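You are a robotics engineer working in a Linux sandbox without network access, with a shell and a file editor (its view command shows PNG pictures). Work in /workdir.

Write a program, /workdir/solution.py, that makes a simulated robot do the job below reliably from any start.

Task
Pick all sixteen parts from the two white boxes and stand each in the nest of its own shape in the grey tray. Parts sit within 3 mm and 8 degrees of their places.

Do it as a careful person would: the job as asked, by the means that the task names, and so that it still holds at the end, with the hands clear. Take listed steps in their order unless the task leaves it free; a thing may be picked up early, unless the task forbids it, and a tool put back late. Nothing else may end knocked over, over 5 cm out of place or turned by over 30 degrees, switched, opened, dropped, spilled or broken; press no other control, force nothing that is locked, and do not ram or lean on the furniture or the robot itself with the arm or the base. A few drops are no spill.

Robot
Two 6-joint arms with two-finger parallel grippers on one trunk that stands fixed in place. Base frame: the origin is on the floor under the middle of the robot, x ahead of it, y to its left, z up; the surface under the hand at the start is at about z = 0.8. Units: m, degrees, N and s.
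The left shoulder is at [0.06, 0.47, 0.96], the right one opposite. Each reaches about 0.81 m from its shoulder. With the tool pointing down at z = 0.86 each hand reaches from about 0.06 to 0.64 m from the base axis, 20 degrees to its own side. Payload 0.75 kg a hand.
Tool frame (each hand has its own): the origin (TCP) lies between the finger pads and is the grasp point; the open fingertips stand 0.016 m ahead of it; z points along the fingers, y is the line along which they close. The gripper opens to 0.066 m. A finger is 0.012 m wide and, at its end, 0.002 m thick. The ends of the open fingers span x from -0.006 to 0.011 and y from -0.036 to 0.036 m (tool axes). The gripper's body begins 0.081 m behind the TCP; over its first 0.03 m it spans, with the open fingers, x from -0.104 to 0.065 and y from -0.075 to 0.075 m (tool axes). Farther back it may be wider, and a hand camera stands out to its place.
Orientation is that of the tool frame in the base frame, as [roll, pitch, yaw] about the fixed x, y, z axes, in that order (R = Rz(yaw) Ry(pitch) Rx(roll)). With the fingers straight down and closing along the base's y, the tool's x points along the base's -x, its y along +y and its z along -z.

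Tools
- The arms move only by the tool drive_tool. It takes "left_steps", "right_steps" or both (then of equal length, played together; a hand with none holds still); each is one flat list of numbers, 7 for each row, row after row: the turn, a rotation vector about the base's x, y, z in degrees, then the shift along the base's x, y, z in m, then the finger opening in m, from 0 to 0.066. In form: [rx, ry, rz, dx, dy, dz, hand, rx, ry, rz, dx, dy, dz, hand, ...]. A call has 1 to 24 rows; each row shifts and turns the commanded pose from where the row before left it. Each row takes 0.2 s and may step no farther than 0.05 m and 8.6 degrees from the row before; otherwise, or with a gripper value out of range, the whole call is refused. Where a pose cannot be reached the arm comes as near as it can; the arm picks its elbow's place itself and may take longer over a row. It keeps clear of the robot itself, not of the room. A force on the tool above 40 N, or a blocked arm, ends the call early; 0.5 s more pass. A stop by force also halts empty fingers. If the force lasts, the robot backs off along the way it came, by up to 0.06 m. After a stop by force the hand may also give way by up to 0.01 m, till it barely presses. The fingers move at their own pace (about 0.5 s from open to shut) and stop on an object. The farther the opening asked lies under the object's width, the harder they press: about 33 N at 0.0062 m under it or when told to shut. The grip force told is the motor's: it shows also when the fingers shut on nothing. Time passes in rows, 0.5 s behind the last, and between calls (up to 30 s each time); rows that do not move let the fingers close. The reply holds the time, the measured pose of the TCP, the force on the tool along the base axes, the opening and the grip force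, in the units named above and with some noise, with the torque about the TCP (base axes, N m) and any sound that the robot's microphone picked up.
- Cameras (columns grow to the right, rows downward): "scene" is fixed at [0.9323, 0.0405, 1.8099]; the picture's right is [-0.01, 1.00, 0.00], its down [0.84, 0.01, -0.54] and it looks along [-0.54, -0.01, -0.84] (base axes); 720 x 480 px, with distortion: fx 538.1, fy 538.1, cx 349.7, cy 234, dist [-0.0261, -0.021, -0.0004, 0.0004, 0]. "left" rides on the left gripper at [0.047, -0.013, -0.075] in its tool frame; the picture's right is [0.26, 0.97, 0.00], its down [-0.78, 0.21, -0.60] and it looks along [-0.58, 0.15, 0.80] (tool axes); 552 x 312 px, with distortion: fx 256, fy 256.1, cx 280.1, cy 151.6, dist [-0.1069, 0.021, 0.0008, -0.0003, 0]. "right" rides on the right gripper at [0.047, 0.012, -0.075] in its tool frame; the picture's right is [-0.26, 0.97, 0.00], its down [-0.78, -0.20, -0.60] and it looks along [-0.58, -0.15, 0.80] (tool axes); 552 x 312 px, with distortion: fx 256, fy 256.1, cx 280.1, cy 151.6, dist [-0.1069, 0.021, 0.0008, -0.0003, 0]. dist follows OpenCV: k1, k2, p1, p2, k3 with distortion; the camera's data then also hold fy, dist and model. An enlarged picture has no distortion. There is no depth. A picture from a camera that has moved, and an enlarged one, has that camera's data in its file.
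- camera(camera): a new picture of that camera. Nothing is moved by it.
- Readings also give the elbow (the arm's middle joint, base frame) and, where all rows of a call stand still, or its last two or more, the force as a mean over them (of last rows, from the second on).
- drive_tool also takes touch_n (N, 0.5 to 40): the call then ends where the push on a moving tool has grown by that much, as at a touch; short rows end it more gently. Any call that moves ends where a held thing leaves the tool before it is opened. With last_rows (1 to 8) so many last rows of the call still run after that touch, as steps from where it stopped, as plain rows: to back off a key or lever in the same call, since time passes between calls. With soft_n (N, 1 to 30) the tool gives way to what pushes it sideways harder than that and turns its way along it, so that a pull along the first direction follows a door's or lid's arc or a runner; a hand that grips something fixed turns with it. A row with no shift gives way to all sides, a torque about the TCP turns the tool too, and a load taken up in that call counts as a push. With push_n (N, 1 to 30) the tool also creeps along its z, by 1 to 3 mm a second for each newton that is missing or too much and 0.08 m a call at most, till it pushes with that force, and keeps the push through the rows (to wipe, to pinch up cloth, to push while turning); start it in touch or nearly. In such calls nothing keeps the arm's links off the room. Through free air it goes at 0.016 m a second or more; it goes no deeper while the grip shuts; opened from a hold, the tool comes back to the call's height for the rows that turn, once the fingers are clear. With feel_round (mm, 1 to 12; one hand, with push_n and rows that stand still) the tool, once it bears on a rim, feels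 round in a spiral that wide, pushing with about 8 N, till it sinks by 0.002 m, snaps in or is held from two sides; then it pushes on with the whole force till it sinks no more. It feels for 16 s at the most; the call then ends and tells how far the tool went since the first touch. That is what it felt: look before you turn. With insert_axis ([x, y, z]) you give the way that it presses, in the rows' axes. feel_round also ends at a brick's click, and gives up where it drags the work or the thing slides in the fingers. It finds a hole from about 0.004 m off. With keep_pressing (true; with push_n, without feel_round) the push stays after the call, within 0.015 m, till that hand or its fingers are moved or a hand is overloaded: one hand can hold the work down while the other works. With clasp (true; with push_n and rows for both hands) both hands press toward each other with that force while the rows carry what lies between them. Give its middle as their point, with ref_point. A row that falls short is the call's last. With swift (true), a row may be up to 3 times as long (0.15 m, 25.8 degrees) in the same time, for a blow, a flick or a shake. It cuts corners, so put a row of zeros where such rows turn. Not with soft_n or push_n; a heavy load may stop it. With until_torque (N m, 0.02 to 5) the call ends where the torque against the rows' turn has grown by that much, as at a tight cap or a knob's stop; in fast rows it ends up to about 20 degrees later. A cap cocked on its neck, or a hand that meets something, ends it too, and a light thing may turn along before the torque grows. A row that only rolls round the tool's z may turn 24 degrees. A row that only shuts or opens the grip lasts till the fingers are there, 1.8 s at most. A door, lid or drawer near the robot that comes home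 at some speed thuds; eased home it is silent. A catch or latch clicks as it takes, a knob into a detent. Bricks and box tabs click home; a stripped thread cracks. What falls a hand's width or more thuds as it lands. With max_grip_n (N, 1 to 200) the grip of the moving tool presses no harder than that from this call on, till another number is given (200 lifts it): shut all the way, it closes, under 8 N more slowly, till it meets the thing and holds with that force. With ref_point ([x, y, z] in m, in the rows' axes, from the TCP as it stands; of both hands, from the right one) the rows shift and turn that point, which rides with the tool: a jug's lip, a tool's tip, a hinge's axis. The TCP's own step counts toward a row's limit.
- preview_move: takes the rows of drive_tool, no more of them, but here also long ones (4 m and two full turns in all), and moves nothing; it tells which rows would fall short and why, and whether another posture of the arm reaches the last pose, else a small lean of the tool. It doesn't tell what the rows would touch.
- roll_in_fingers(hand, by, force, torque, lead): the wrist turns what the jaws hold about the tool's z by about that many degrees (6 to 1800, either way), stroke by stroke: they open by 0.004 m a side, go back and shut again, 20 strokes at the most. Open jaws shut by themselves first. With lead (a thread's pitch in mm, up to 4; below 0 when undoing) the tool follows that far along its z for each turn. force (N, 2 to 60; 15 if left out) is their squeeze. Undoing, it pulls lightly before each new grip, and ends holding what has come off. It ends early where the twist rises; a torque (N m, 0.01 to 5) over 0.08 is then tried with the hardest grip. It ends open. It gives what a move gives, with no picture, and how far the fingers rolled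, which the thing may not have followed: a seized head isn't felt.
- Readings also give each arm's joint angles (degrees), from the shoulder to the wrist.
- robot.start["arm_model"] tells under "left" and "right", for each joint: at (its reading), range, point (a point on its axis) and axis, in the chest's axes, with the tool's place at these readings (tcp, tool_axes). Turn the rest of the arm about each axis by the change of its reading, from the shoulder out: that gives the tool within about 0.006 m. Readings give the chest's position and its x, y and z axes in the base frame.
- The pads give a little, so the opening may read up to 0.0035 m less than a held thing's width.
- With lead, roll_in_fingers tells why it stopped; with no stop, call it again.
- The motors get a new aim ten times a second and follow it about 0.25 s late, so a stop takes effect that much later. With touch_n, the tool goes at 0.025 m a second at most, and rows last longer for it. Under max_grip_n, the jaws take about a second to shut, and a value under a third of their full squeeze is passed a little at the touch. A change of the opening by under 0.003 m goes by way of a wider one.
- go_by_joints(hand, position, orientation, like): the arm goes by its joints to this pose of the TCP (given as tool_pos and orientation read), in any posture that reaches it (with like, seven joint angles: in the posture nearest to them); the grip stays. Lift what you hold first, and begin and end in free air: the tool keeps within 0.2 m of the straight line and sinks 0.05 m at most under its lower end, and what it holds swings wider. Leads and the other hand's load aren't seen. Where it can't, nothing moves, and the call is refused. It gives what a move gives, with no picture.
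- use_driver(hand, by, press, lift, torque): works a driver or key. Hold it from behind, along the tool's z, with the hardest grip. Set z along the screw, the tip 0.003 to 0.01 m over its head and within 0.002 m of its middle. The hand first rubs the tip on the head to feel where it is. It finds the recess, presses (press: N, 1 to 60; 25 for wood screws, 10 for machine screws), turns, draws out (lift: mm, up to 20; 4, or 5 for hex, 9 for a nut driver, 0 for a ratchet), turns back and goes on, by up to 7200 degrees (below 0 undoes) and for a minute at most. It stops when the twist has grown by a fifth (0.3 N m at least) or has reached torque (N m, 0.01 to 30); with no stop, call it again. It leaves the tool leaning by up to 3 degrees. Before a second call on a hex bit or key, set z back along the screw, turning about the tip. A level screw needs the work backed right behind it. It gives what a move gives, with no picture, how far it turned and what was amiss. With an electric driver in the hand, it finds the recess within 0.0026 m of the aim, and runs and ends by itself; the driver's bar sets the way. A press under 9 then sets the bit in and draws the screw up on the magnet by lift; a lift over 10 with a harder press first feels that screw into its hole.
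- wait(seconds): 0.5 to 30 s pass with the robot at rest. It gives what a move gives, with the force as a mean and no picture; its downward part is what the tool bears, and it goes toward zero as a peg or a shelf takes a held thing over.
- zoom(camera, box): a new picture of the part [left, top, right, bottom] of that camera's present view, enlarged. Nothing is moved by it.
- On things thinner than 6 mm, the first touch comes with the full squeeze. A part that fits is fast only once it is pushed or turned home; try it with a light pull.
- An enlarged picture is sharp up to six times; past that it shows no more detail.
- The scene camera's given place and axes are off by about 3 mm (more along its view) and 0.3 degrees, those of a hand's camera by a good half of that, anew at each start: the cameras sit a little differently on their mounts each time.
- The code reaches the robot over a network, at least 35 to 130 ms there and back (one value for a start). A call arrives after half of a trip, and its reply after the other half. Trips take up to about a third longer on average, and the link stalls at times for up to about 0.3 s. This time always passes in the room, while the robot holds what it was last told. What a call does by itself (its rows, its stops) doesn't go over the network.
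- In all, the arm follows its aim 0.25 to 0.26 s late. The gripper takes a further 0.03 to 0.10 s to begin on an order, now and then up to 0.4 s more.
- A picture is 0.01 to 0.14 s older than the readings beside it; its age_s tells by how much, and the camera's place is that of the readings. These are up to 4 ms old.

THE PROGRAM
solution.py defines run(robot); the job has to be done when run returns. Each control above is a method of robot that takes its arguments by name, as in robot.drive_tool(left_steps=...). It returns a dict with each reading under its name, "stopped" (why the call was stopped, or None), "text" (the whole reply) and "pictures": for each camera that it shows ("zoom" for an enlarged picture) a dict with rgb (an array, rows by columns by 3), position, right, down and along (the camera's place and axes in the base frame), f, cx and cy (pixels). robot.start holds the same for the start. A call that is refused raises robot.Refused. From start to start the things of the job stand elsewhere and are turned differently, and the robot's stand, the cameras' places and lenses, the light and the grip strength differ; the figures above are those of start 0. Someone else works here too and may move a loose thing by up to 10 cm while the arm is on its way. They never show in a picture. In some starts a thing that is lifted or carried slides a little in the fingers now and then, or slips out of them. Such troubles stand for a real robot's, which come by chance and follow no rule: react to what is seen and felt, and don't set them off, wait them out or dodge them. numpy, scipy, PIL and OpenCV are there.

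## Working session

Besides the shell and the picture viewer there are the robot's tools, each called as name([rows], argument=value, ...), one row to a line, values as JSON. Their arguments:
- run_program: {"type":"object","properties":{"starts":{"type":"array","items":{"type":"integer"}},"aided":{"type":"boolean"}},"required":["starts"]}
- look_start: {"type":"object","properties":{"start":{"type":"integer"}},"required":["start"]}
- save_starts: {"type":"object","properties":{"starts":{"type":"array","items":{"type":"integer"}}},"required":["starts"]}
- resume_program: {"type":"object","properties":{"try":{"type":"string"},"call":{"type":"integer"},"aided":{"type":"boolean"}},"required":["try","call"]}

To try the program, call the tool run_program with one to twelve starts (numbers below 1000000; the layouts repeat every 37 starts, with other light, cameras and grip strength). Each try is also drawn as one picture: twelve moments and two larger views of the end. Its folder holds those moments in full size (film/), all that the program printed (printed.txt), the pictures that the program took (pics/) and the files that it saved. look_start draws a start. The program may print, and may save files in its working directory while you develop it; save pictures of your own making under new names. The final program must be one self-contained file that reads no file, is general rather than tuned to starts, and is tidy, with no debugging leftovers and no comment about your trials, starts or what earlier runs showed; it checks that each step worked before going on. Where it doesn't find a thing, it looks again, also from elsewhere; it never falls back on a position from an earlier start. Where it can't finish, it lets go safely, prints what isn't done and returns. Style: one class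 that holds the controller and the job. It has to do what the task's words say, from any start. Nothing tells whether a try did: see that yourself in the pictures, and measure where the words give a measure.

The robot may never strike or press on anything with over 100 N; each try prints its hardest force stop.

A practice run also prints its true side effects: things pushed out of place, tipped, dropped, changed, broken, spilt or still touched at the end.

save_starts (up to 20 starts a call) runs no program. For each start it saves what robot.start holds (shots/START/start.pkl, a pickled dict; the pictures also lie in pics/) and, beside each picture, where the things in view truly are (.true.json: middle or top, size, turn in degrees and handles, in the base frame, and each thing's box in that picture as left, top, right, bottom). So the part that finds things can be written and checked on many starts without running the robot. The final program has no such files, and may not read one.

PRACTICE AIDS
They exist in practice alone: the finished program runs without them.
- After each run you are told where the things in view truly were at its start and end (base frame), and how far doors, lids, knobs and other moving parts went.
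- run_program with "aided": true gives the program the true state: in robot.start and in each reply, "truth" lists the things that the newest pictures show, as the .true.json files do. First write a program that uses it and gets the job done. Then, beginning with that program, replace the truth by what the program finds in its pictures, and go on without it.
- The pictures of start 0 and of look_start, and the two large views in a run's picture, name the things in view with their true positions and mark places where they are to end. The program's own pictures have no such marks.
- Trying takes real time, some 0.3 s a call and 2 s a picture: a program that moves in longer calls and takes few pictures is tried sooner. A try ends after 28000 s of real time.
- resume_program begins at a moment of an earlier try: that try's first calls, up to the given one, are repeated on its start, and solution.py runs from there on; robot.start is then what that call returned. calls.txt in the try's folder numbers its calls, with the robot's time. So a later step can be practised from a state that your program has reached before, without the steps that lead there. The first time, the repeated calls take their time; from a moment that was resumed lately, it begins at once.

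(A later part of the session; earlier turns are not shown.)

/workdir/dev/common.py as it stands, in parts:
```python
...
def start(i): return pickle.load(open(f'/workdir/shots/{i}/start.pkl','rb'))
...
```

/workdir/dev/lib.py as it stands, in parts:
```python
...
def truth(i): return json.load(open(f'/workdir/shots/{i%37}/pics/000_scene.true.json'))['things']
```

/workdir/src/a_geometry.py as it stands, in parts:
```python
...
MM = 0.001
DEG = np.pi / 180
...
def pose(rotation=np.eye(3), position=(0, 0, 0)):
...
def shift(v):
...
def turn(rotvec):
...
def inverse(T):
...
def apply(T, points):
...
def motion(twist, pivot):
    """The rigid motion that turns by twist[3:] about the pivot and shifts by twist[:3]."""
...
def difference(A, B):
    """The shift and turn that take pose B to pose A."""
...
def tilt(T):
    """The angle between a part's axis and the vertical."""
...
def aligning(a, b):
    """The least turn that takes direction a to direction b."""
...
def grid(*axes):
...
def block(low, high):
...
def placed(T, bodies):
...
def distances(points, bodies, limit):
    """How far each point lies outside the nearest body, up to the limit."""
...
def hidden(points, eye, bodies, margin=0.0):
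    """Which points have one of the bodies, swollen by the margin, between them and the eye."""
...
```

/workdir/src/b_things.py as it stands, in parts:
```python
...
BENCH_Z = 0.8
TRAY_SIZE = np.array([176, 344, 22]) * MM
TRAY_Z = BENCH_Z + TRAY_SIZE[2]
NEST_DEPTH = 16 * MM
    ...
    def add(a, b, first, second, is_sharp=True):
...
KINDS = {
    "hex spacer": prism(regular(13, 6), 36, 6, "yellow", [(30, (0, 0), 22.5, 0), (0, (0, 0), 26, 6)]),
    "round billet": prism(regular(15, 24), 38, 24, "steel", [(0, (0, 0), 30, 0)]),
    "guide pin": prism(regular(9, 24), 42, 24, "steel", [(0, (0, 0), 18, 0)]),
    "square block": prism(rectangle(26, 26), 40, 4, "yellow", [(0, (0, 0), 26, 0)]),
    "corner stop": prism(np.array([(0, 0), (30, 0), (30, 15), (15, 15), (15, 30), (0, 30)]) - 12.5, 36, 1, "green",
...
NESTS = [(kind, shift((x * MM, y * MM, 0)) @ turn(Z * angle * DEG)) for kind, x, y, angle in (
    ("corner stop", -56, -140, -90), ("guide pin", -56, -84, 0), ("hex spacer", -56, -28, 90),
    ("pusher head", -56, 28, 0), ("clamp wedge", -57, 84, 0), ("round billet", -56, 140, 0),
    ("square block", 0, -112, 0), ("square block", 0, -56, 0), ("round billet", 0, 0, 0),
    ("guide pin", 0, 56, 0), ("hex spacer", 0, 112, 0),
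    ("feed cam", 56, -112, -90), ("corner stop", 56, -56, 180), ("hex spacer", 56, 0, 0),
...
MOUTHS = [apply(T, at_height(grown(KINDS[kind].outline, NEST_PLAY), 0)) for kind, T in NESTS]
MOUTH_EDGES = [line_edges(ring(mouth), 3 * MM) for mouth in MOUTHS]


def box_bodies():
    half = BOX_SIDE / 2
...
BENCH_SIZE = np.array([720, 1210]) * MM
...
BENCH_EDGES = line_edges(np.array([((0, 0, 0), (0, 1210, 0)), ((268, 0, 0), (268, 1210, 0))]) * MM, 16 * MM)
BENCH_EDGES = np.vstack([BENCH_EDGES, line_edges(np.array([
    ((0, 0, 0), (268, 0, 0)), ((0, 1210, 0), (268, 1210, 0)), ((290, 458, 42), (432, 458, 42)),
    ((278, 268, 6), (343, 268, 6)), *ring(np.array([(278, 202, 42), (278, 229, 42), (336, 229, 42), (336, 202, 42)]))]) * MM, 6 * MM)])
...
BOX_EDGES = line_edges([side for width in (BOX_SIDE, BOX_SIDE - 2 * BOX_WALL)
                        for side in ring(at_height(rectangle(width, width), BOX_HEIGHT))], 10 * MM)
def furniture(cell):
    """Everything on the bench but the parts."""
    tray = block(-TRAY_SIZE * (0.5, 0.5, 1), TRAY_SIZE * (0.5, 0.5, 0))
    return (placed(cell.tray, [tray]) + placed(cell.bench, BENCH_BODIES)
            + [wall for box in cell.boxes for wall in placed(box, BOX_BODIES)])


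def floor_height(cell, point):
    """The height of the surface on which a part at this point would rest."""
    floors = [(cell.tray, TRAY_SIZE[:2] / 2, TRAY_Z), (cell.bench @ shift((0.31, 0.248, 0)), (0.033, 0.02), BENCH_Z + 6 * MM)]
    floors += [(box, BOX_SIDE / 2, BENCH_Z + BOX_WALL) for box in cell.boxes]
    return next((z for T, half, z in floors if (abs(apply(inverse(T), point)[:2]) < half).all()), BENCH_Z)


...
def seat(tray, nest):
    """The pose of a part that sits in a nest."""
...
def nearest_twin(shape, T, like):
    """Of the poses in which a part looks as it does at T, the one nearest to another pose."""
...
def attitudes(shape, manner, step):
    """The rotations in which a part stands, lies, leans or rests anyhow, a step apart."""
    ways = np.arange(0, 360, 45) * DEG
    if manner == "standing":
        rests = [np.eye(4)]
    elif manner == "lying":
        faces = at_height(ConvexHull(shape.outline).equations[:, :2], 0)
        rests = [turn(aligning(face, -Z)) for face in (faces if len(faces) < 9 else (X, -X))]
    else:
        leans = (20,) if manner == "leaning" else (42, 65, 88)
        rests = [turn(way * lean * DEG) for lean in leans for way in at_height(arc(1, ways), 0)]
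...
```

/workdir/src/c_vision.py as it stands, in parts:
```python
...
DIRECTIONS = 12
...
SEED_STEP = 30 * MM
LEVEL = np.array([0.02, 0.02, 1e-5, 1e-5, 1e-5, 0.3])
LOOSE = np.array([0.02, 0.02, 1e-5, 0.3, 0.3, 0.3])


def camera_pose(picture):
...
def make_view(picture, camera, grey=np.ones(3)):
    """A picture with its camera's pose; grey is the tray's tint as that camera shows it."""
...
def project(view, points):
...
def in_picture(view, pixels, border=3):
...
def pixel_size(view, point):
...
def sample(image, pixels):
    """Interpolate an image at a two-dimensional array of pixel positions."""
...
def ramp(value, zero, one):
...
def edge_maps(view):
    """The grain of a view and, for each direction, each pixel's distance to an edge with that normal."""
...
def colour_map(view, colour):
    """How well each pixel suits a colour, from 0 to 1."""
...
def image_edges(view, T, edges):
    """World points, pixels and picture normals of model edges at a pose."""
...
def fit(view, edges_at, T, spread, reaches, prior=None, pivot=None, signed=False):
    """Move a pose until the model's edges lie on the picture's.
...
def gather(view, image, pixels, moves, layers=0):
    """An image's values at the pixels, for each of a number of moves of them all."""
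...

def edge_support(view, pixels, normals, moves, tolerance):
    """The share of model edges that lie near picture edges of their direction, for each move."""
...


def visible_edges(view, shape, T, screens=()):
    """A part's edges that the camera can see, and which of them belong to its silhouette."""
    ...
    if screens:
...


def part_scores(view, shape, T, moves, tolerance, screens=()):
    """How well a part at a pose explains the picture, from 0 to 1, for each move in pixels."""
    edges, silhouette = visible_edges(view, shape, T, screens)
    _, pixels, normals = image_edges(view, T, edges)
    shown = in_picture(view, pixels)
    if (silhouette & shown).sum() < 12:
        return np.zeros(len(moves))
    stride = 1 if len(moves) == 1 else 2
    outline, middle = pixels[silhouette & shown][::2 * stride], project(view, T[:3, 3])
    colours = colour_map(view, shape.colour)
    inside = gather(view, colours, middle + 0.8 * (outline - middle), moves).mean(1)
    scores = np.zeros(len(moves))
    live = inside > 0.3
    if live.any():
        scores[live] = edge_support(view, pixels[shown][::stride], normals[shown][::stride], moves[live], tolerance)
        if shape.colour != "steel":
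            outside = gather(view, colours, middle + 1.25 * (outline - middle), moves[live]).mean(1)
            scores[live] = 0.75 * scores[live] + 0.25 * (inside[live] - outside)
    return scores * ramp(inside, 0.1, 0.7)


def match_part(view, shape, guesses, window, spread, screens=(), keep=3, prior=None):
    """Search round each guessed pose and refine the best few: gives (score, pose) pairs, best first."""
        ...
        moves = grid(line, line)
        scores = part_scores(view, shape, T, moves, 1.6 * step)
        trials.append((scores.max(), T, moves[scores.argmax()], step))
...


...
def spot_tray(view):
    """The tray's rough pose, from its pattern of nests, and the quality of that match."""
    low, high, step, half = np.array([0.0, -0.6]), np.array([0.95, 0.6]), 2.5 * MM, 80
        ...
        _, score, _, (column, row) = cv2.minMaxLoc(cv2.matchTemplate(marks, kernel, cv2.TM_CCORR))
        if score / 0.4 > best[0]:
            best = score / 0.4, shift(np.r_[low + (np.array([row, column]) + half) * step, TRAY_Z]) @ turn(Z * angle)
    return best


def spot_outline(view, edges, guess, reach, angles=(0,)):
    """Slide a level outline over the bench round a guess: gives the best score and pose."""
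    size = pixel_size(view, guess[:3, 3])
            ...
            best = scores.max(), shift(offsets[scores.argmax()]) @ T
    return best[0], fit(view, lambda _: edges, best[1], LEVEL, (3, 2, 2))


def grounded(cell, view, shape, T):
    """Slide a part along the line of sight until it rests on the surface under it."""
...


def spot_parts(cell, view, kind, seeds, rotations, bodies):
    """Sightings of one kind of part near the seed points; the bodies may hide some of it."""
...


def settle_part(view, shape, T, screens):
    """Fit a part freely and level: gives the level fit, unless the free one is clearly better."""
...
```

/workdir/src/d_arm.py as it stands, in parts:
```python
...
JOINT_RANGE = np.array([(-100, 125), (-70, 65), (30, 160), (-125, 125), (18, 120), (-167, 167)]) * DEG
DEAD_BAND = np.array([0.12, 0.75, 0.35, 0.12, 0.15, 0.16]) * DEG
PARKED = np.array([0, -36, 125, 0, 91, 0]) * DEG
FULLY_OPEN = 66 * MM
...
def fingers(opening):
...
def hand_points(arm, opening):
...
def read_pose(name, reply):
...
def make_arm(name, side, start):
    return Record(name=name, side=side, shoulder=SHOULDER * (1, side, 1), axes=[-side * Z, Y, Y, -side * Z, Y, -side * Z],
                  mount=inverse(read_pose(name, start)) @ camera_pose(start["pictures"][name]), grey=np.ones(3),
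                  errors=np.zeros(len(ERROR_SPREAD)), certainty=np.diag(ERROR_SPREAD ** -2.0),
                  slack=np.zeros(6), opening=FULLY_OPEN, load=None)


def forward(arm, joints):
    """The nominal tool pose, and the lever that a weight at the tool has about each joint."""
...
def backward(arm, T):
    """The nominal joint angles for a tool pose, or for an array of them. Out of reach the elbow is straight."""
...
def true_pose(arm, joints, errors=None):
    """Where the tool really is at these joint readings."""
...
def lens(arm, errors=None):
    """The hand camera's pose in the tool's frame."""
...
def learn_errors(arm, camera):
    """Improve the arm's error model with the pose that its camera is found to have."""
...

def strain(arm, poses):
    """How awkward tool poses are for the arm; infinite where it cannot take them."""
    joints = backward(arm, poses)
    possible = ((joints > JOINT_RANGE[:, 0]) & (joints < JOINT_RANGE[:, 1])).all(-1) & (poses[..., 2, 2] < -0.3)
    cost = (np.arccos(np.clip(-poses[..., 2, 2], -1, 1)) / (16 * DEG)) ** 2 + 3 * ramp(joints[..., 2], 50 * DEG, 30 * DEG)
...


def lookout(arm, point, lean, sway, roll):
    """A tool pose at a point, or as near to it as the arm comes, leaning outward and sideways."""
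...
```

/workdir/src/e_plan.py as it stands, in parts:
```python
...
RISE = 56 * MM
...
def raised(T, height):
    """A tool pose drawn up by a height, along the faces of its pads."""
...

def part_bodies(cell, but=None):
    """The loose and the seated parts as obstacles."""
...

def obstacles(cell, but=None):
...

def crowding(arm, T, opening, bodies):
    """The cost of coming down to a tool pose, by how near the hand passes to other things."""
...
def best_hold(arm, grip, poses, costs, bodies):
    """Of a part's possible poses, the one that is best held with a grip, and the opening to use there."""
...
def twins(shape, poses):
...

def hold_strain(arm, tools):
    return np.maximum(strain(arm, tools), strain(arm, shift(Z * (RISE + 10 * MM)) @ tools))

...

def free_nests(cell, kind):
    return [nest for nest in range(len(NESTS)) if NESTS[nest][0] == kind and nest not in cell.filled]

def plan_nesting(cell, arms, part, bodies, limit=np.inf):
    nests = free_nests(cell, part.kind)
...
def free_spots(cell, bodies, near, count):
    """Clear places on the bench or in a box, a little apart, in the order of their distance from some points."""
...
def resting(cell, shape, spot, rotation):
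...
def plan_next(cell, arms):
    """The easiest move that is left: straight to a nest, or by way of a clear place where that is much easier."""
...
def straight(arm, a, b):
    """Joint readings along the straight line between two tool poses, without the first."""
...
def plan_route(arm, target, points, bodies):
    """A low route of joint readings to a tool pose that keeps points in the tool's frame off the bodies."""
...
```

View /workdir/view/a.png

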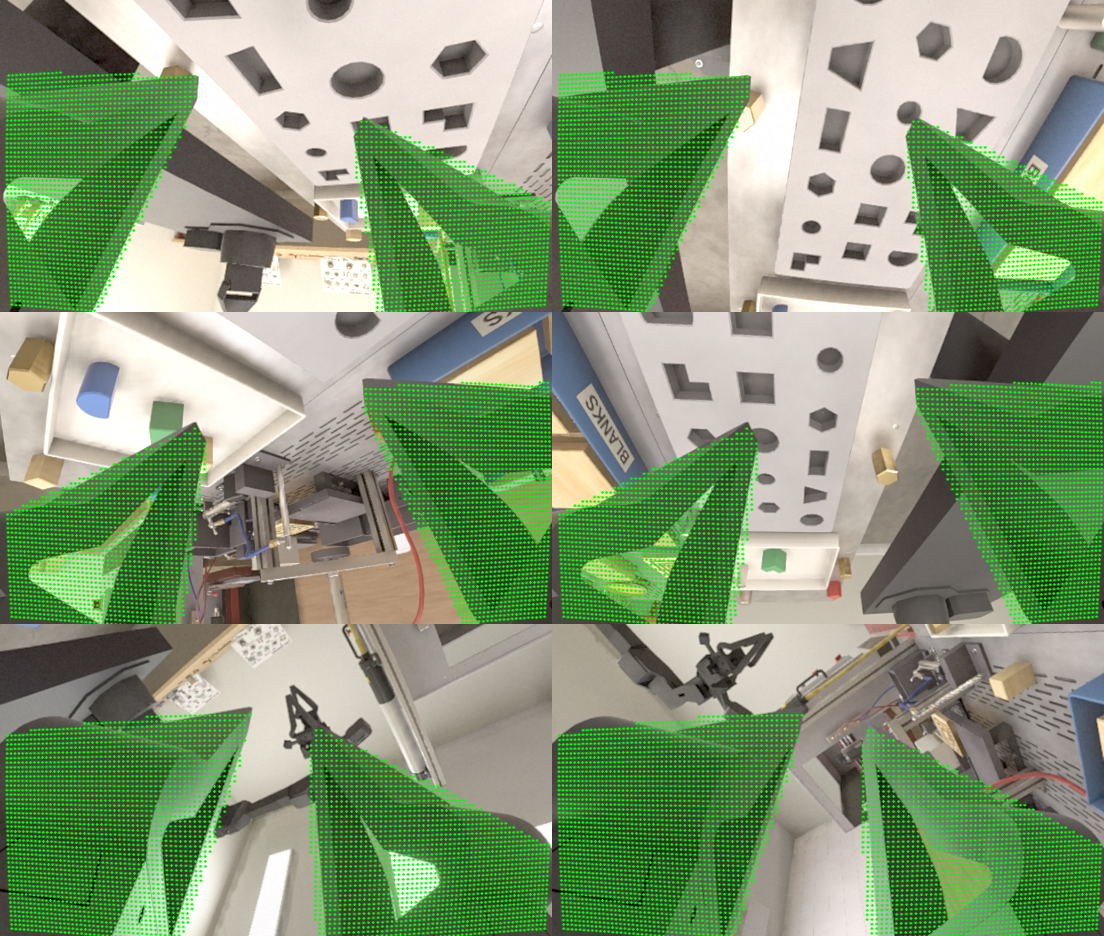

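```bash
cd /workdir && python3 - <<'E'
s=open('src/c_vision.py').read()
a=s.index("def edge_support("); b=s.index("def visible_edges(")
s=s[:a]+'''def edge_support(view, pixels, normals, moves, tolerance, weights=None):
    """The share of model edges that lie near picture edges of their direction, for each move."""
    layers = np.rint(np.arctan2(normals[:, 1], normals[:, 0]) * DIRECTIONS / np.pi).astype(np.int32) % DIRECTIONS
    gaps = gather(view, edge_maps(view)[1], pixels, moves, layers)
    return np.average(np.maximum(1 - (gaps / np.float32(tolerance)) ** 2, 0), 1, weights)


'''+s[b:]
a=s.index("def part_scores("); b=s.index("def match_part(")
s=s[:a]+'''def part_scores(view, shape, T, moves, tolerance, screens=()):
    """How well a part at a pose explains the picture, from 0 to 1, for each move in pixels."""
    edges, silhouette = visible_edges(view, shape, T)
    points, pixels, normals = image_edges(view, T, edges)
    shown = in_picture(view, pixels) & ~hidden(points, view.camera[:3, 3], screens)
    if (silhouette & shown).sum() < 10:
        return np.zeros(len(moves))
    stride = 1 if len(moves) == 1 else 2
    outline, middle = pixels[silhouette & shown][::2 * stride], project(view, T[:3, 3])
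    colours = colour_map(view, shape.colour)
    inside = gather(view, colours, middle + 0.8 * (outline - middle), moves).mean(1)
    scores = np.zeros(len(moves))
    live, used = inside > 0.25, np.flatnonzero(shown)[::stride]
    if live.any():
        scores[live] = edge_support(view, pixels[used], normals[used], moves[live], tolerance, 0.4 + silhouette[used])
        if shape.colour != "steel":
            outside = gather(view, colours, middle + 1.25 * (outline - middle), moves[live]).mean(1)
            scores[live] = 0.75 * scores[live] + 0.25 * ramp(inside[live] - outside, 0, 0.7)
    return scores * ramp(inside, 0.1, 0.55) * ramp(shown.mean(), -0.3, 0.55)


'''+s[b:]
s=s.replace("scores = part_scores(view, shape, T, moves, 1.6 * step)","scores = part_scores(view, shape, T, moves, 1.6 * step, screens)")
a=s.index("def grounded("); b=s.index("def spot_parts("); c=s.index("def settle_part(")
s=s[:a]+'''def nest_edges(view, tray, screens):
    """The edges of the nests that show in a view."""
    points = apply(tray, NEST_EDGES[:, 0])
    shown = np.flatnonzero(in_picture(view, project(view, points)))
    return NEST_EDGES[shown[~hidden(points[shown], view.camera[:3, 3], screens, 1.5 * MM)]]


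def tray_support(view, tray, screens):
    """How many points on the nests' edges should show, and the share of them that do."""
    edges = nest_edges(view, tray, screens)
    return len(edges), edge_support(view, *image_edges(view, tray, edges)[1:], np.zeros((1, 2)), 2.5)[0] if len(edges) else 0


def search_tray(view, guess, screens, window):
    """The tray's pose in a view whose camera may be some degrees off, or None."""
    edges = nest_edges(view, guess, screens)
    if len(edges) < 60:
        return None
    pivot = apply(guess, edges[:, 0]).mean(0)
    line = np.arange(-window, window + 1, 4)
    moves, trials = grid(line, line), []
    for yaw, lift in grid(np.array([-6, -3, 0, 3, 6]) * DEG, np.array([-20, -10, 0, 10, 20]) * MM):
        T = motion(np.r_[Z * lift, Z * yaw], pivot) @ guess
        scores = edge_support(view, *image_edges(view, T, edges[::2])[1:], moves, 7)
        rates = project(view, pivot + MM * np.array([X, Y])) - project(view, pivot)
        trials.append((scores.max(), shift(np.r_[moves[scores.argmax()] @ np.linalg.inv(rates) * MM, 0]) @ T))
    fits = [fit(view, lambda P: nest_edges(view, P, screens), T, UNBOUND, (12, 9, 6, 4, 3, 2.5, 2.5), pivot=pivot, signed=True)
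            for _, T in sorted(trials, key=lambda trial: -trial[0])[:5]]
    best = max(fits, key=lambda T: tray_support(view, T, screens)[1])
    count, support = tray_support(view, best, screens)
    return best if count >= 60 and support > 0.6 else None


def tray_tint(view, tray, screens):
    points = apply(tray, grid([-0.028, 0.028], np.linspace(-0.15, 0.15, 60), [0]))
    pixels = project(view, points[~hidden(points, view.camera[:3, 3], screens, 2 * MM)])
    tint = np.median(sample(view.rgb, pixels[in_picture(view, pixels)][None])[0], 0)
    return tint / tint.mean()


'''+s[a:b]+s[c:]+'''def spot_parts(cell, view, kind, rotations, bodies):
    """Sightings of one kind of part near the view's seed points; the bodies may hide some of it."""
    shape = KINDS[kind]
    seeds = view.seeds[distances(view.seeds, bodies, MM) > -5 * MM]
    if not len(seeds):
        return []
    blur = 7 * MM / pixel_size(view, seeds.mean(0))
    tinted = sample(cv2.GaussianBlur(colour_map(view, shape.colour), (0, 0), blur), project(view, seeds)[None])[0] > 0.1
    found = []
    for seed in seeds[tinted]:
        screens = [body for body in bodies if hidden(seed[None], view.camera[:3, 3], [body], 45 * MM)[0]]
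        guesses = [grounded(cell, view, shape, shift(seed) @ rotations[0]) @ inverse(rotations[0]) @ R for R in rotations]
        for _, T in match_part(view, shape, guesses, 0.6 * SEED_STEP, LEVEL if tilt(rotations[0]) < DEG else LOOSE)[:1]:
            for score, T in settle_part(view, shape, grounded(cell, view, shape, T), screens):
                T = grounded(cell, view, shape, T)
                if distances(apply(T, shape.skin * 0.6), bodies, MM).min() > 0 and on_bench(cell, T[:3, 3]):
                    found.append(Record(kind=kind, shape=shape, pose=T, score=score))
    return found


def likeliest(cell, sightings, least):
    """The best sightings that do not overlap, as many of each kind as there are empty nests."""
    parts = []
    for part in sorted(sightings, key=lambda part: -part.score):
        doubts = sum(kind == part.kind and np.linalg.norm(place - part.pose[:3, 3]) < 8 * MM for kind, place in cell.phantoms)
        if (part.score > least and doubts < 2 and part.kind in missing_kinds(cell, parts)
                and all(np.linalg.norm((part.pose - other.pose)[:3, 3]) > 18 * MM for other in parts)):
            parts.append(part)
    return parts


def find_parts(cell, views):
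    """The loose parts that the views show. Parts that are not found standing are sought in other attitudes."""
    sightings = []
    for manner, step in (("standing", 15), ("lying", 15), ("leaning", 20), ("anyhow", 25)):
        cell.parts = likeliest(cell, sightings, 0.72)
        for kind in missing_kinds(cell, cell.parts):
            rotations, bodies = attitudes(KINDS[kind], manner, step * DEG), obstacles(cell)
            sightings += [part for view in views for part in spot_parts(cell, view, kind, rotations, bodies)]
    return likeliest(cell, sightings, 0.58)


def is_seated(view, tray, nest, screens):
    """Whether the picture shows a nest's part standing in it."""
    shape, place = KINDS[NESTS[nest][0]], seat(tray, nest)
    fits = match_part(view, shape, [place], 2 * MM, LEVEL, screens + placed(tray, [TRAY_BODY]))
    points, pixels, normals = image_edges(view, tray, MOUTH_EDGES[nest])
    covered = hidden(points, view.camera[:3, 3], placed(place, shape.bodies), -2 * MM)
    empty = edge_support(view, pixels[covered], normals[covered], np.zeros((1, 2)), 2.0)[0] if covered.sum() > 3 else 0
    return any(score > 0.5 and empty < 0.6 and np.linalg.norm((T - place)[:3, 3]) < 3.5 * MM for score, T in fits)


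'''
s=s.replace("LOOSE = np.array([0.02, 0.02, 1e-5, 0.3, 0.3, 0.3])\n","LOOSE = np.array([0.02, 0.02, 1e-5, 0.3, 0.3, 0.3])\nUNBOUND = np.array([0.02, 0.02, 0.02, 0.3, 0.3, 0.3])\n")
open('src/c_vision.py','w').write(s)

s=open('src/b_things.py').read()
s=s.replace("for mouth in MOUTHS]\n","for mouth in MOUTHS]\nNEST_EDGES = np.vstack(MOUTH_EDGES)\nTRAY_BODY = block(-TRAY_SIZE * (0.5, 0.5, 1), TRAY_SIZE * (0.5, 0.5, 0))\n")
s=s.replace("    tray = block(-TRAY_SIZE * (0.5, 0.5, 1), TRAY_SIZE * (0.5, 0.5, 0))\n","").replace("[tray]","[TRAY_BODY]")
p=open('src/e_plan.py').read()
a=p.index("def part_bodies("); b=p.index("def crowding("); moved=p[a:b]; p=p[:a]+p[b:]
a=p.index("def free_nests("); b=p.index("def plan_nesting("); moved+=p[a:b]; p=p[:a]+p[b:]
open('src/e_plan.py','w').write(p)
s=s.replace("def floor_height(",moved+'''def missing_kinds(cell, parts):
    """The kinds with more empty nests than loose parts."""
    return [kind for kind in KINDS if len(free_nests(cell, kind)) > sum(part.kind == kind for part in parts)]


def on_bench(cell, points):
    local = apply(inverse(cell.bench), points)[..., :2]
    return ((local > -3 * MM) & (local < BENCH_SIZE + 3 * MM)).all(-1)


def floor_height(''')
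open('src/b_things.py','w').write(s)
E
cat > src/f_job.py <<'E'
# ---------------------------------------------------------------- the job

# Views of the tray for calibrating an arm: height of the tool, then its lean, sway and roll in degrees.
CALIBRATION_VIEWS = ((0.97, 10, 0, 0), (0.93, 0, -12, 70), (0.91, 28, 0, 140), (0.90, -8, 0, 0), (0.92, 15, 12, -80))

# Expected shift and turn of the tray as a hand sees it, of a part on the bench, and of a part in the tool's frame.
TRAY_SPREAD = np.r_[np.array([2, 2, 0.3]) * MM, np.array([0.1, 0.1, 0.15]) * DEG]
PART_SPREAD = np.r_[np.array([20, 20, 0.5]) * MM, np.array([0.15, 0.15, 20]) * DEG]
LOAD_SPREAD = np.r_[np.array([2, 2, 0.5]) * MM, np.array([0.5, 1, 5]) * DEG]


class Job:
    """The controller of both arms and the job. A step that fails raises RuntimeError and leads to a new survey."""

    def __init__(self, robot):
        self.robot = robot
        self.arms = [make_arm("left", 1, robot.start), make_arm("right", -1, robot.start)]
        self.scene_camera = camera_pose(robot.start["pictures"]["scene"])
        self.scene = None
        self.cell = Record(tray=None, bench=None, boxes=[], parts=[], filled=set(), failures=[], phantoms=[])
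        self.read(robot.start)

    # ------------------------------------------------------------ moving

    def read(self, reply):
        for arm in self.arms:
            arm.joints = backward(arm, read_pose(arm.name, reply))
            arm.width = reply[arm.name + "_width"]

    def drive(self, arm, path, pace=1.0, pressing=False):
        """Follow a path of joint readings, leading each joint by its dead band.

        After a pressing move the command's lead over the arm is remembered, so that the next move takes it back.
        """
        aims, slack = [arm.joints + arm.slack], arm.slack
        for before, after in zip([arm.joints] + path, path):
            slack = np.clip(np.clip(slack, -DEAD_BAND, DEAD_BAND) + 4 * (after - before), -DEAD_BAND, DEAD_BAND)
            aims.append(after + slack)
        marks = np.r_[0, np.cumsum(self.row_shares(self.steps(arm, aims)))] + 1e-9 * np.arange(len(aims))
        count = int(marks[-1] / (0.7 * pace)) + 1
        speeds = np.ones(count) if count < 2 else np.r_[0.4, np.ones(count - 1), 0.6, 0.25]
        times = np.r_[0, np.cumsum(speeds)] / speeds.sum() * marks[-1]
        steps = self.steps(arm, np.transpose([np.interp(times, marks, angles) for angles in np.transpose(aims)]))
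        splits = np.ceil(self.row_shares(steps) + 0.01).astype(int)
        arm.slack = np.zeros(6)
        self.play(arm, np.repeat(steps / splits[:, None], splits, 0))
        arm.slack = aims[-1] - arm.joints if pressing else np.clip(aims[-1] - arm.joints, -DEAD_BAND, DEAD_BAND)

    @staticmethod
    def steps(arm, aims):
        poses = [forward(arm, aim)[0] for aim in aims]
        return np.array([difference(after, before) for before, after in zip(poses, poses[1:])])

    @staticmethod
    def row_shares(steps):
        """Each step as a share of the longest row allowed."""
        return np.maximum(np.linalg.norm(steps[:, :3], axis=1) / 0.05, np.linalg.norm(steps[:, 3:], axis=1) / (8.6 * DEG))

    def play(self, arm, steps, **options):
        rows = np.c_[steps[:, 3:] / DEG, steps[:, :3], np.full(len(steps), arm.opening)]
        for first in range(0, len(rows), 24):
            reply = self.robot.drive_tool(**{arm.name + "_steps": rows[first:first + 24].ravel().tolist()}, **options)
            self.read(reply)
            if reply["stopped"] and not options:
                raise RuntimeError(f"the {arm.name} arm was stopped: {reply['stopped']}")

    def set_fingers(self, arm, opening):
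        arm.opening = min(opening, FULLY_OPEN)
        self.play(arm, np.zeros((2, 6)))

    def steer(self, arm, target, pace=0.4, pressing=False):
        self.drive(arm, straight(arm, true_pose(arm, arm.joints), target), pace, pressing)

    def travel(self, arm, target):
        """Go round all known things to a tool pose."""
        points = hand_points(arm, max(arm.width, arm.opening))
        if arm.load:
            points = np.vstack([points, apply(arm.load.held, arm.load.shape.skin)])
        self.drive(arm, plan_route(arm, target, points, [] if self.cell.bench is None else obstacles(self.cell)))

    def park(self, but=None):
        for arm in self.arms:
            if arm is not but and abs(arm.joints - PARKED).max() > 8 * DEG:
                self.travel(arm, true_pose(arm, PARKED))

    # ------------------------------------------------------------ looking

    def zoom(self, centre, half):
        """An enlarged scene view of a patch of the bench, or None if it lies outside the picture."""
        corners = centre + grid((-half[0], half[0]), (-half[1], half[1]), (-22 * MM, 26 * MM))
        pixels = np.clip(project(self.scene, corners), 0, self.scene.size)
        if np.ptp(pixels, axis=0).min() < 20:
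            return None
        reply = self.robot.zoom(camera="scene", box=np.r_[pixels.min(0), pixels.max(0)].tolist())
        return make_view(reply["pictures"]["zoom"], self.scene_camera, self.scene.grey)

    def hand_view(self, arm):
        """A new view of the hand's camera, with the fingers that block some of it."""
        tool = true_pose(arm, arm.joints)
        view = make_view(self.robot.camera(camera=arm.name)["pictures"][arm.name], tool @ lens(arm), arm.grey)
        view.fingers = placed(tool, fingers(arm.width))
        return view

    def locate_tray(self):
        """Find the tray; the first time, correct the scene camera's pose so that the tray lies flat on the bench."""
        cell = self.cell
        for _ in range(3):
            self.scene = make_view(self.robot.camera(camera="scene")["pictures"]["scene"], self.scene_camera)
            for guess in ([] if cell.tray is None else [cell.tray]) + [spot_tray(self.scene)]:
                view = self.zoom(guess[:3, 3], abs(guess[:2, :2]) @ TRAY_SIZE[:2] / 2)
                seated = [body for nest in cell.filled for body in placed(seat(guess, nest), KINDS[NESTS[nest][0]].bodies)]
                tray = view and search_tray(view, guess, seated, 24)
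                if tray is not None:
                    level = motion(np.r_[0, 0, 0, aligning(tray[:3, 2], Z)], self.scene_camera[:3, 3])
                    if cell.tray is None:
                        correction = shift(Z * (TRAY_Z - (level @ tray)[2, 3])) @ level
                        self.scene_camera = self.scene.camera = view.camera = correction @ self.scene_camera
                        guess = correction @ tray
                    else:
                        guess = shift(np.r_[tray[:2, 3], TRAY_Z]) @ pose((level @ tray)[:3, :3])
                    cell.tray = fit(view, lambda T: nest_edges(view, T, seated), guess, LEVEL, (6, 4, 3, 2), signed=True)
                    self.scene.grey = view.grey = tray_tint(view, cell.tray, seated)
                    return view
        raise RuntimeError("the tray was not found")

    def locate_furniture(self):
        cell = self.cell
        if cell.bench is None:
            cell.bench = spot_outline(self.scene, BENCH_EDGES, shift(np.r_[cell.tray[:2, 3] - (0.16, 0.59), BENCH_Z]), 0.15)
        cell.boxes = [spot_outline(self.scene, BOX_EDGES, cell.bench @ shift((0.15, y, 0)), 0.11, np.arange(-8, 9, 2) * DEG)
                      for y in (0.28, 0.905)]

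    def survey(self):
        """Find the tray, the furniture, the filled nests and the loose parts with the scene camera."""
        cell = self.cell
        self.park()
        view = self.locate_tray()
        self.locate_furniture()
        cell.filled = {nest for nest in range(len(NESTS)) if is_seated(view, cell.tray, nest, [])}
        cell.parts, self.views = [], []
        if missing_kinds(cell, []):
            for centre in apply(cell.bench, grid((0.115, 0.385), np.arange(0.085, BENCH_SIZE[1], 0.21), [TRAY_SIZE[2]])):
                view = self.zoom(centre, (0.16, 0.135))
                if view:
                    self.add_view(view, centre + SEED_STEP * grid(range(-4, 5), range(-3, 4), [0]))
            cell.parts = find_parts(cell, self.views)

    def add_view(self, view, seeds):
        view.seeds = seeds[in_picture(view, project(view, seeds))]
        if len(view.seeds):
            self.views.append(view)

    def calibrate(self, arm):
        """Learn where the hand really is from a few looks at the tray."""
        cell = self.cell
        self.park(but=arm)
        sightings = 0
        for height, lean, sway, roll in CALIBRATION_VIEWS:
            point = np.r_[cell.tray[:2, 3] + (0, 0.05 * arm.side), height]
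            self.travel(arm, lookout(arm, point, lean, sway, roll))
            view = self.hand_view(arm)
            screens = view.fingers + part_bodies(cell)
            tray = search_tray(view, cell.tray, screens, 32 if sightings else 56)
            if tray is not None:
                learn_errors(arm, cell.tray @ inverse(tray) @ view.camera)
                if not sightings:
                    arm.grey = tray_tint(view, tray, screens)
                sightings += 1
        if sightings < 2:
            raise RuntimeError(f"the {arm.name} hand did not see the tray")
        arm.calibrated = True

    def see_part(self, arm, part, window):
        """Update a loose part's pose from the hand's camera."""
        view = self.hand_view(arm)
        screens = view.fingers + [body for body in obstacles(self.cell, part)
                                  if hidden(part.pose[None, :3, 3], view.camera[:3, 3], [body], 35 * MM)[0]]
        spread = PART_SPREAD if tilt(part.pose) < 5 * DEG else np.r_[PART_SPREAD[:3], UNBOUND[3:]]
        guesses = [motion(np.r_[0, 0, 0, Z * yaw * DEG], part.pose[:3, 3]) @ part.pose for yaw in (0, -8, 8)]
        fits = match_part(view, part.shape, guesses, window, spread, screens, prior=part.pose)
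        if not fits or fits[0][0] < 0.5:
            self.cell.phantoms.append((part.kind, part.pose[:3, 3]))
            raise RuntimeError(f"the {part.kind} is not where it was seen")
        part.pose = nearest_twin(part.shape, fits[0][1], part.pose)

    def see_load(self, arm, view):
        """Update the pose of the held part in the tool's frame."""
        load = arm.load
        if arm.width < 8 * MM:
            raise RuntimeError(f"the {load.kind} is not in the fingers")
        view = Record(**{**vars(view), "camera": lens(arm)})
        screens = fingers(arm.width)
        fits = match_part(view, load.shape, [load.held], 4 * MM, LOAD_SPREAD, screens, prior=load.held)
        if not fits or fits[0][0] < 0.7:
            guesses = [motion(np.r_[0, 0, slide * MM, 0, pitch * DEG, yaw * DEG], 9 * MM * Z) @ load.held
                       for slide, pitch, yaw in grid((0, 6), (0, -10, 10, -22, 22), (0, -15, 15, -30, 30))]
            others = match_part(view, load.shape, guesses, 8 * MM, 3 * LOAD_SPREAD, screens, keep=6)
            fits = others if not fits or (others and others[0][0] > fits[0][0] + 0.06) else fits
        if not fits or fits[0][0] < 0.4:
            raise RuntimeError(f"the {load.kind} is not seen in the fingers")
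        load.held = nearest_twin(load.shape, fits[0][1], load.held)

    def see_tray(self, arm, view, tray, nest):
        """The tray's pose as the hand sees it near a nest, given where it was seen before."""
        screens = view.fingers + part_bodies(self.cell)
        if arm.load:
            screens += placed(true_pose(arm, arm.joints) @ arm.load.held, arm.load.shape.bodies)
        seen = fit(view, lambda T: nest_edges(view, T, screens), tray, TRAY_SPREAD, (10, 7, 5, 3, 2.5, 2.5),
                   pivot=(tray @ NESTS[nest][1])[:3, 3], signed=True)
        count, support = tray_support(view, seen, screens)
        if count > 25 and support < 0.35:
            raise RuntimeError("the tray is not where it was seen")
        return seen if count * support > 10 else tray

    # ------------------------------------------------------------ handling

    def pick(self, move):
        arm, part, grip = move.arm, move.part, move.grip
        part.pose, arm.opening = move.start.pose, move.start.opening
        self.travel(arm, raised(part.pose @ grip.pose, RISE))
        self.see_part(arm, part, 12 * MM)
        self.cell.failures.append(part.pose @ grip.pose)
        for _ in range(4):
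            self.steer(arm, raised(part.pose @ grip.pose, 20 * MM))
            self.see_part(arm, part, 4 * MM)
            miss = (inverse(raised(part.pose @ grip.pose, 20 * MM)) @ true_pose(arm, arm.joints))[:3, 3]
            if abs(miss[1]) < (arm.opening - grip.width) / 5:
                break
        for _ in range(3):
            self.steer(arm, part.pose @ grip.pose, 0.25)
            miss = np.linalg.norm(difference(part.pose @ grip.pose, true_pose(arm, arm.joints))[:3])
            if miss < 2.5 * MM:
                break
        if miss > 6 * MM:
            raise RuntimeError(f"the fingers did not get round the {part.kind}")
        part.held = inverse(true_pose(arm, arm.joints)) @ part.pose
        self.cell.parts = [other for other in self.cell.parts if other is not part]
        arm.load = part
        self.set_fingers(arm, 0)
        self.steer(arm, shift(Z * RISE) @ true_pose(arm, arm.joints))
        self.see_load(arm, self.hand_view(arm))
        self.cell.failures.pop()

    def carry(self, arm, goals):
        """Bring the held part over the handiest of some goal poses, and return that choice."""
        load = arm.load
        grip, ends = Record(pose=inverse(load.held), width=arm.width + 2 * MM), twins(load.shape, goals)
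        end = best_hold(arm, grip, ends, hold_strain(arm, ends @ grip.pose, 5 * DEG), obstacles(self.cell))
        if end.cost == np.inf:
            raise RuntimeError(f"the {load.kind} cannot be put down there as it is held")
        self.travel(arm, shift(Z * RISE) @ end.pose @ grip.pose)
        return end

    def release(self, arm, opening):
        self.set_fingers(arm, opening)
        arm.load = None
        self.steer(arm, raised(true_pose(arm, arm.joints), RISE))

    def insert(self, arm, nest):
        """Line the held part up just over its nest, lower it in, let go and check that it stands there."""
        cell, load = self.cell, arm.load
        end = self.carry(arm, [seat(cell.tray, nest)])
        foot = -Z * np.sign(end.pose[2, 2]) * load.shape.height / 2
        tray = cell.tray
        for attempt in range(24):
            view = self.hand_view(arm)
            self.see_load(arm, view)
            tray = self.see_tray(arm, view, tray, nest)
            part = true_pose(arm, arm.joints) @ load.held
            goal = nearest_twin(load.shape, seat(tray, nest), part)
            miss, askew = apply(part, foot) - apply(goal, foot), np.linalg.norm(difference(part, goal)[3:])
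            gap = miss[2] - NEST_DEPTH
            if gap > 8 * MM or np.linalg.norm(miss[:2]) > (0.9 + 0.03 * attempt) * MM or askew > 2 * DEG:
                self.steer(arm, shift(Z * (NEST_DEPTH + 4 * MM)) @ goal @ inverse(load.held))
                continue
            self.steer(arm, shift(-Z * (gap + 9 * MM) - miss * (0.5, 0.5, 0)) @ true_pose(arm, arm.joints), 0.15, pressing=True)
            if apply(true_pose(arm, arm.joints) @ load.held, foot)[2] < tray[2, 3] - 4.5 * MM:
                break
            self.steer(arm, shift(Z * 4 * MM) @ true_pose(arm, arm.joints))
        else:
            raise RuntimeError(f"the {load.kind} did not go into its nest")
        tool = true_pose(arm, arm.joints)
        room = apply(tool, hand_points(arm, end.opening))[:, 2].min() - tray[2, 3] - 2 * MM
        self.steer(arm, shift(-Z * min(room, (tool @ load.held - goal)[2, 3])) @ tool, 0.15, pressing=True)
        self.release(arm, end.opening)
        cell.filled.add(nest)
        view = self.hand_view(arm)
        if not is_seated(view, self.see_tray(arm, view, tray, nest), nest, view.fingers):
            raise RuntimeError(f"the {load.kind} is not seen standing in its nest")

    def set_down(self, arm, goals):
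        """Put the held part down on the bench in one of some poses."""
        load = arm.load
        end = self.carry(arm, goals)
        self.see_load(arm, self.hand_view(arm))
        self.steer(arm, shift(Z * 8 * MM) @ end.pose @ inverse(load.held))
        self.steer(arm, shift(-Z * 2.5 * MM) @ end.pose @ inverse(load.held), 0.15, pressing=True)
        self.release(arm, end.opening)
        load.pose = end.pose
        self.cell.parts.append(load)
        self.see_part(arm, load, 8 * MM)

    def transfer(self, move):
        self.park(but=move.arm)
        self.pick(move)
        if move.nest is None:
            self.set_down(move.arm, [move.end.pose])
        else:
            self.insert(move.arm, move.nest)

    def free_hands(self):
        """Put down whatever is still held and draw the hands up."""
        for arm in self.arms:
            tool = true_pose(arm, arm.joints)
            if arm.load and arm.width < 8 * MM:
                arm.load = None
            if tool[2, 3] < BENCH_Z + 0.09:
                self.steer(arm, raised(tool, BENCH_Z + 0.1 - tool[2, 3]))
            if arm.load:
                shape = arm.load.shape
                rotations = attitudes(shape, "standing", 30 * DEG) + attitudes(shape, "lying", 30 * DEG)
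                spots = free_spots(self.cell, obstacles(self.cell), [tool[:3, 3]], 8)
                self.set_down(arm, [resting(self.cell, shape, spot, R) for spot in spots for R in rotations])

    # ------------------------------------------------------------ the whole job

    def work(self):
        """One round: survey the bench and seat the parts that were found. Tells whether the survey found all seated."""
        cell = self.cell
        self.free_hands()
        self.survey()
        if len(cell.filled) == len(NESTS):
            return True
        for arm in self.arms:
            if not arm.calibrated:
                self.calibrate(arm)
        for _ in range(3 * len(cell.parts)):
            move = plan_next(cell, self.arms)
            if move is None:
                break
            self.transfer(move)
        return False

    def run(self):
        most, fruitless = 0, 0
        while fruitless < 3:
            try:
                if self.work():
                    print("All sixteen parts stand in their nests.")
                    return
            except (RuntimeError, self.robot.Refused) as trouble:
                print(f"Looking again, because {trouble}.")
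            fruitless = 0 if len(self.cell.filled) > most else fruitless + 1
            most = max(most, len(self.cell.filled))
        self.free_hands()
        self.park()
        print("Not done. Empty nests:", ", ".join(kind for nest, (kind, _) in enumerate(NESTS) if nest not in self.cell.filled))


def run(robot):
    Job(robot).run()
E
python3 - <<'E'
s=open('/workdir/src/d_arm.py').read()
s=s.replace("opening=FULLY_OPEN, load=None)","opening=FULLY_OPEN, load=None, calibrated=False)")
s=s.replace("def strain(arm, poses):","def strain(arm, poses, leeway=0.0):").replace("(joints > JOINT_RANGE[:, 0]) & (joints < JOINT_RANGE[:, 1])","(joints > JOINT_RANGE[:, 0] - leeway) & (joints < JOINT_RANGE[:, 1] + leeway)")
open('/workdir/src/d_arm.py','w').write(s)
s=open('/workdir/src/e_plan.py').read()
s=s.replace("def hold_strain(arm, tools):\n    return np.maximum(strain(arm, tools), strain(arm, shift(Z * (RISE + 10 * MM)) @ tools))","def hold_strain(arm, tools, leeway=0.0):\n    return np.maximum(strain(arm, tools, leeway), strain(arm, shift(Z * RISE) @ tools, leeway))")
open('/workdir/src/e_plan.py','w').write(s)
s=open('/workdir/src/c_vision.py').read()
s=s.replace('''from its pattern of nests, and the quality of that match."""''','''from its pattern of nests."""''').replace("if score / 0.4 > best[0]:","if score > best[0]:").replace("best = score / 0.4, shift","best = score, shift").replace("@ turn(Z * angle)\n    return best\n","@ turn(Z * angle)\n    return best[1]\n")
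s=s.replace("round a guess: gives the best score and pose.","round a guess, to where it matches best.").replace("return best[0], fit(view, lambda _: edges","return fit(view, lambda _: edges")
open('/workdir/src/c_vision.py','w').write(s)
E
cat > dev/debug_tail.py <<'E'


# ======== development only
import pickle as _pk, time as _tm, traceback as _tb, os as _os
cv2.setNumThreads(1)
np.set_printoptions(suppress=True, linewidth=200, precision=1)
_D = Record(calls=[], t=0.0, truth=None, log=None, stop=LIMIT, t0=_tm.process_time(), n=0, fits=None, hook=None)
def _log(*a):
    s = f"[{len(_D.calls)} {_D.t:.0f}s c{_tm.process_time()-_D.t0:.0f}] " + " ".join(f"{x:.2f}" if isinstance(x, (float, np.floating)) else str(x) for x in a)
    if _D.log: _D.log.write(s + "\n"); _D.log.flush()
class _Rec:
    def __init__(s, r): s.r, s.start, s.Refused = r, r.start, r.Refused
    def __getattr__(s, name):
        def f(**kw):
            r = getattr(s.r, name)(**kw)
            c = dict(r); c["pictures"] = {k: {a: b for a, b in p.items() if a != "rgb"} for k, p in (r.get("pictures") or {}).items()}
            _D.calls.append((name, kw, c)); _D.t = r.get("time_s", _D.t)
            if r.get("pictures"): _D.truth = r.get("truth")
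            if name == "drive_tool":
                if r["stopped"] or "sound" in r["text"] or "push_n" in kw: _log("  REPLY", r["stopped"], [l for l in r["text"].split("\n") if not l.startswith(("left_", "right_", "chest", "time_s"))])
                _D.last = r
            return r
        return f
def _d(A, B): d = difference(A, B); return np.r_[d[:3] / MM, d[3:] / DEG]
def _wrap(owner, name, after=None, before=None):
    old = getattr(owner, name) if owner else globals()[name]
    def new(*a, **k):
        b = before(*a, **k) if before else None
        try: r = old(*a, **k)
        except RuntimeError as e:
            if not getattr(e, "seen", 0): _log("FAIL", name, e, _sc()); e.seen = 1
            raise
        if after: after(r, b, *a, **k)
        return r
    setattr(owner, name, new) if owner else globals().__setitem__(name, new)
def _sc(): return [round(float(f[0]), 2) for f in (_D.fits or [])[:1]]
def _mp(r, b, *a, **k):
    _D.fits = r
    if _D.hook: _D.hook("match", r, a, k)
_wrap(None, "match_part", _mp)
_wrap(None, "tray_support", lambda r, b, *a: (setattr(_D, "sup", r), _D.hook and _D.hook("tray", r, a, {})))
_wrap(None, "learn_errors", lambda r, b, arm, cam: _log("calib", arm.name, b, _D.sup[0], _D.sup[1]), lambda arm, cam: _d(cam, true_pose(arm, arm.joints) @ lens(arm)))
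_wrap(None, "is_seated", lambda r, b, view, tray, nest, s: (r or nest in _D.job.cell.filled) and _log("  seated", nest, NESTS[nest][0], r, _sc(), _D.fits and _d(_D.fits[0][1], seat(tray, nest))[[0, 1, 5]]))
_wrap(Job, "survey", lambda r, b, s: _log("SURVEY tray", s.cell.tray[:2, 3] / MM, "filled", len(s.cell.filled), "; ".join(f"{p.kind[:5]} {p.pose[0,3]/MM:.0f},{p.pose[1,3]/MM:.0f} t{tilt(p.pose)/DEG:.0f} s{p.score*100:.0f}" for p in s.cell.parts), "MISSING", missing_kinds(s.cell, s.cell.parts)))
def _tr(s, m):
    _D.n += 1
    if _D.n > _D.stop: raise SystemExit
    _log("MOVE", m.arm.name, m.part.kind, m.part.pose[:2, 3] / MM, "nest", m.nest, "w", round(m.grip.width / MM), "cost", m.start.cost, m.end.cost, "lean", [round(tilt(e.pose @ m.grip.pose) / DEG) for e in (m.start, m.end)], "q5", [round(backward(m.arm, e.pose @ m.grip.pose)[5] / DEG) for e in (m.start, m.end)])
_wrap(Job, "transfer", None, _tr)
_wrap(Job, "see_part", lambda r, b, s, arm, p, w: _log("  part", _sc(), _d(p.pose, b)), lambda s, arm, p, w: p.pose)
_wrap(Job, "see_load", lambda r, b, s, arm, *a: _log("  load", _sc(), _d(arm.load.held, b), "w", arm.width / MM), lambda s, arm, *a: arm.load.held)
def _st(r, b, s, arm, view, tray, nest):
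    x = ""
    if arm.load:
        P = true_pose(arm, arm.joints) @ arm.load.held; G = nearest_twin(arm.load.shape, seat(r, nest), P); f = shift(-Z * np.sign(P[2, 2]) * arm.load.shape.height / 2)
        x = f"miss {_d(P @ f, G @ f) - [0, 0, 16, 0, 0, 0]}"; _D.goal = G @ f, f
    _log("  tray", _D.sup[0], _D.sup[1], _d(seat(r, nest), seat(tray, nest))[[0, 1, 2, 5]], x)
_wrap(Job, "see_tray", _st)
def _sr(r, b, s, arm, target, pace=0.4, pressing=False):
    if pressing and hasattr(_D, "goal"): _log("  PRESS", _d(true_pose(arm, arm.joints) @ arm.load.held @ _D.goal[1], _D.goal[0]) - [0, 0, 16, 0, 0, 0], "F", _D.last[arm.name + "_ft_force"])
    else: _log("  steer", _d(true_pose(arm, arm.joints), target))
_wrap(Job, "steer", _sr)
_wrap(Job, "travel", lambda r, b, s, arm, target: _log("  travel", _d(true_pose(arm, arm.joints), target)))
for _n in ("work", "pick", "insert", "set_down"): _wrap(Job, _n)
def run(robot):
    _D.log = _D.log or open("log.txt", "w")
    try:
        _D.job = Job(_Rec(robot)); _D.job.run()
    except SystemExit: pass
    finally:
        if not _D.hook: _pk.dump((robot.start, _D.calls), open("out.pkl", "wb"))
        _log("END")
E
cat > build.sh <<'E'
#!/bin/bash
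# ./build.sh        -> final solution.py ; ./build.sh N -> with logging, stops after N transfers
cd /workdir; cat src/[a-z]_*.py > solution.py
[ -n "$1" ] && sed "s/stop=LIMIT/stop=$1/" dev/debug_tail.py >> solution.py
python3 -c "import runpy; runpy.run_path('solution.py')" && wc -l solution.py
E
chmod +x build.sh; tail -c 200 src/a_geometry.py | cat -A | tail -4; ./build.sh 4
cat > dev/t15.py <<'E'
# planner test on true layouts
from lib import *
import sys
def cell_of(i):
    tr=truth(i); t=tr[0]; T=shift(np.r_[t['centre'][:2],TRAY_Z])@turn(Z*(t['yaw']+90)*DEG)
    s=pickle.load(open(f'shots/{i}/start.pkl','rb')); v=make_view(s['pictures']['scene'],camera_pose(s['pictures']['scene']))
    B=spot_outline(v,BENCH_EDGES,shift(np.r_[T[:2,3]-[.16,.59],.8]),.12); B=shift(np.r_[np.round((B[:2,3]-[.26,-.63])/.05)*.05+[.26,-.63],.8])
    bx=[spot_outline(v,BOX_EDGES,B@shift([.15,y,0]),.015) for y in(.28,.905)]
    P=[Record(kind=t['name'],shape=KINDS[t['name']],pose=shift(t['centre'])@turn(Z*t['yaw']*DEG)@turn(Y*t['tilt']*DEG)) for t in tr if t['name'] in KINDS]
    return s,Record(tray=T,bench=B,boxes=bx,parts=P,filled=set(),failures=[],phantoms=[])
if __name__=='__main__':
  for i in map(int,sys.argv[1:]):
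    s,cell=cell_of(i); arms=[make_arm('left',1,s),make_arm('right',-1,s)]; t0=time.time(); out=[]
    for k in range(40):
        m=plan_next(cell,arms)
        if not m: break
        L=[round(tilt(e.pose@m.grip.pose)/DEG) for e in(m.start,m.end)]
        out.append(m.arm.name[0]+(f"[{m.part.kind[:4]}>{m.nest} {m.grip.cost:.0f}+{m.start.cost:.0f}+{m.end.cost:.0f} {L[0]}/{L[1]}]" if m.cost>14 or m.nest is None else f'{m.cost:.0f}'))
        if m.nest is None: m.part.pose=m.end.pose
        else: cell.filled.add(m.nest); cell.parts=[p for p in cell.parts if p is not m.part]
    print(i,*out,'LEFT' if cell.parts else '',*[p.kind for p in cell.parts],f'{time.time()-t0:.0f}s',flush=True)
E
python3 dev/t15.py 7 0 8
```

```text
        result |= np.where(slope < 0, cut, 0).max(0) < np.where(slope > 0, cut, 1).min(0, initial=1)$
    return result$
$
$
1447 solution.py
7 r0 l1 r2 r3 r5 r7 l7 l9 l11 r13 l13 r[clam>14 5+10+14 45/45] l[hex >None 0+0+0 0/0] r10 l[corn>None 0+0+0 0/0] r8 r[feed>None 2+3+1 0/0] l[feed>15 5+5+7 30/30]  7s
0 l1 r2 l2 l5 r5 l5 l6 l8 r[corn>12 5+4+6 30/30] r[hex >2 5+9+1 15/15] r[clam>14 5+5+7 30/30] r[corn>0 5+8+10 30/30] r[squa>7 0+23+1 25/15] l[hex >13 11+20+7 30/30] r[feed>None 7+10+1 15/15] r[feed>15 5+11+12 45/45]  14s
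8 l0 l3 r5 l5 l5 l5 r5 r5 l5 l8 r13 l[roun>None 0+0+0 0/0] r2 l[clam>None 0+0+0 0/0] r7 r[squa>None 0+1+0 0/0] l0 r[corn>None 0+0+0 0/0] l5  3s
```

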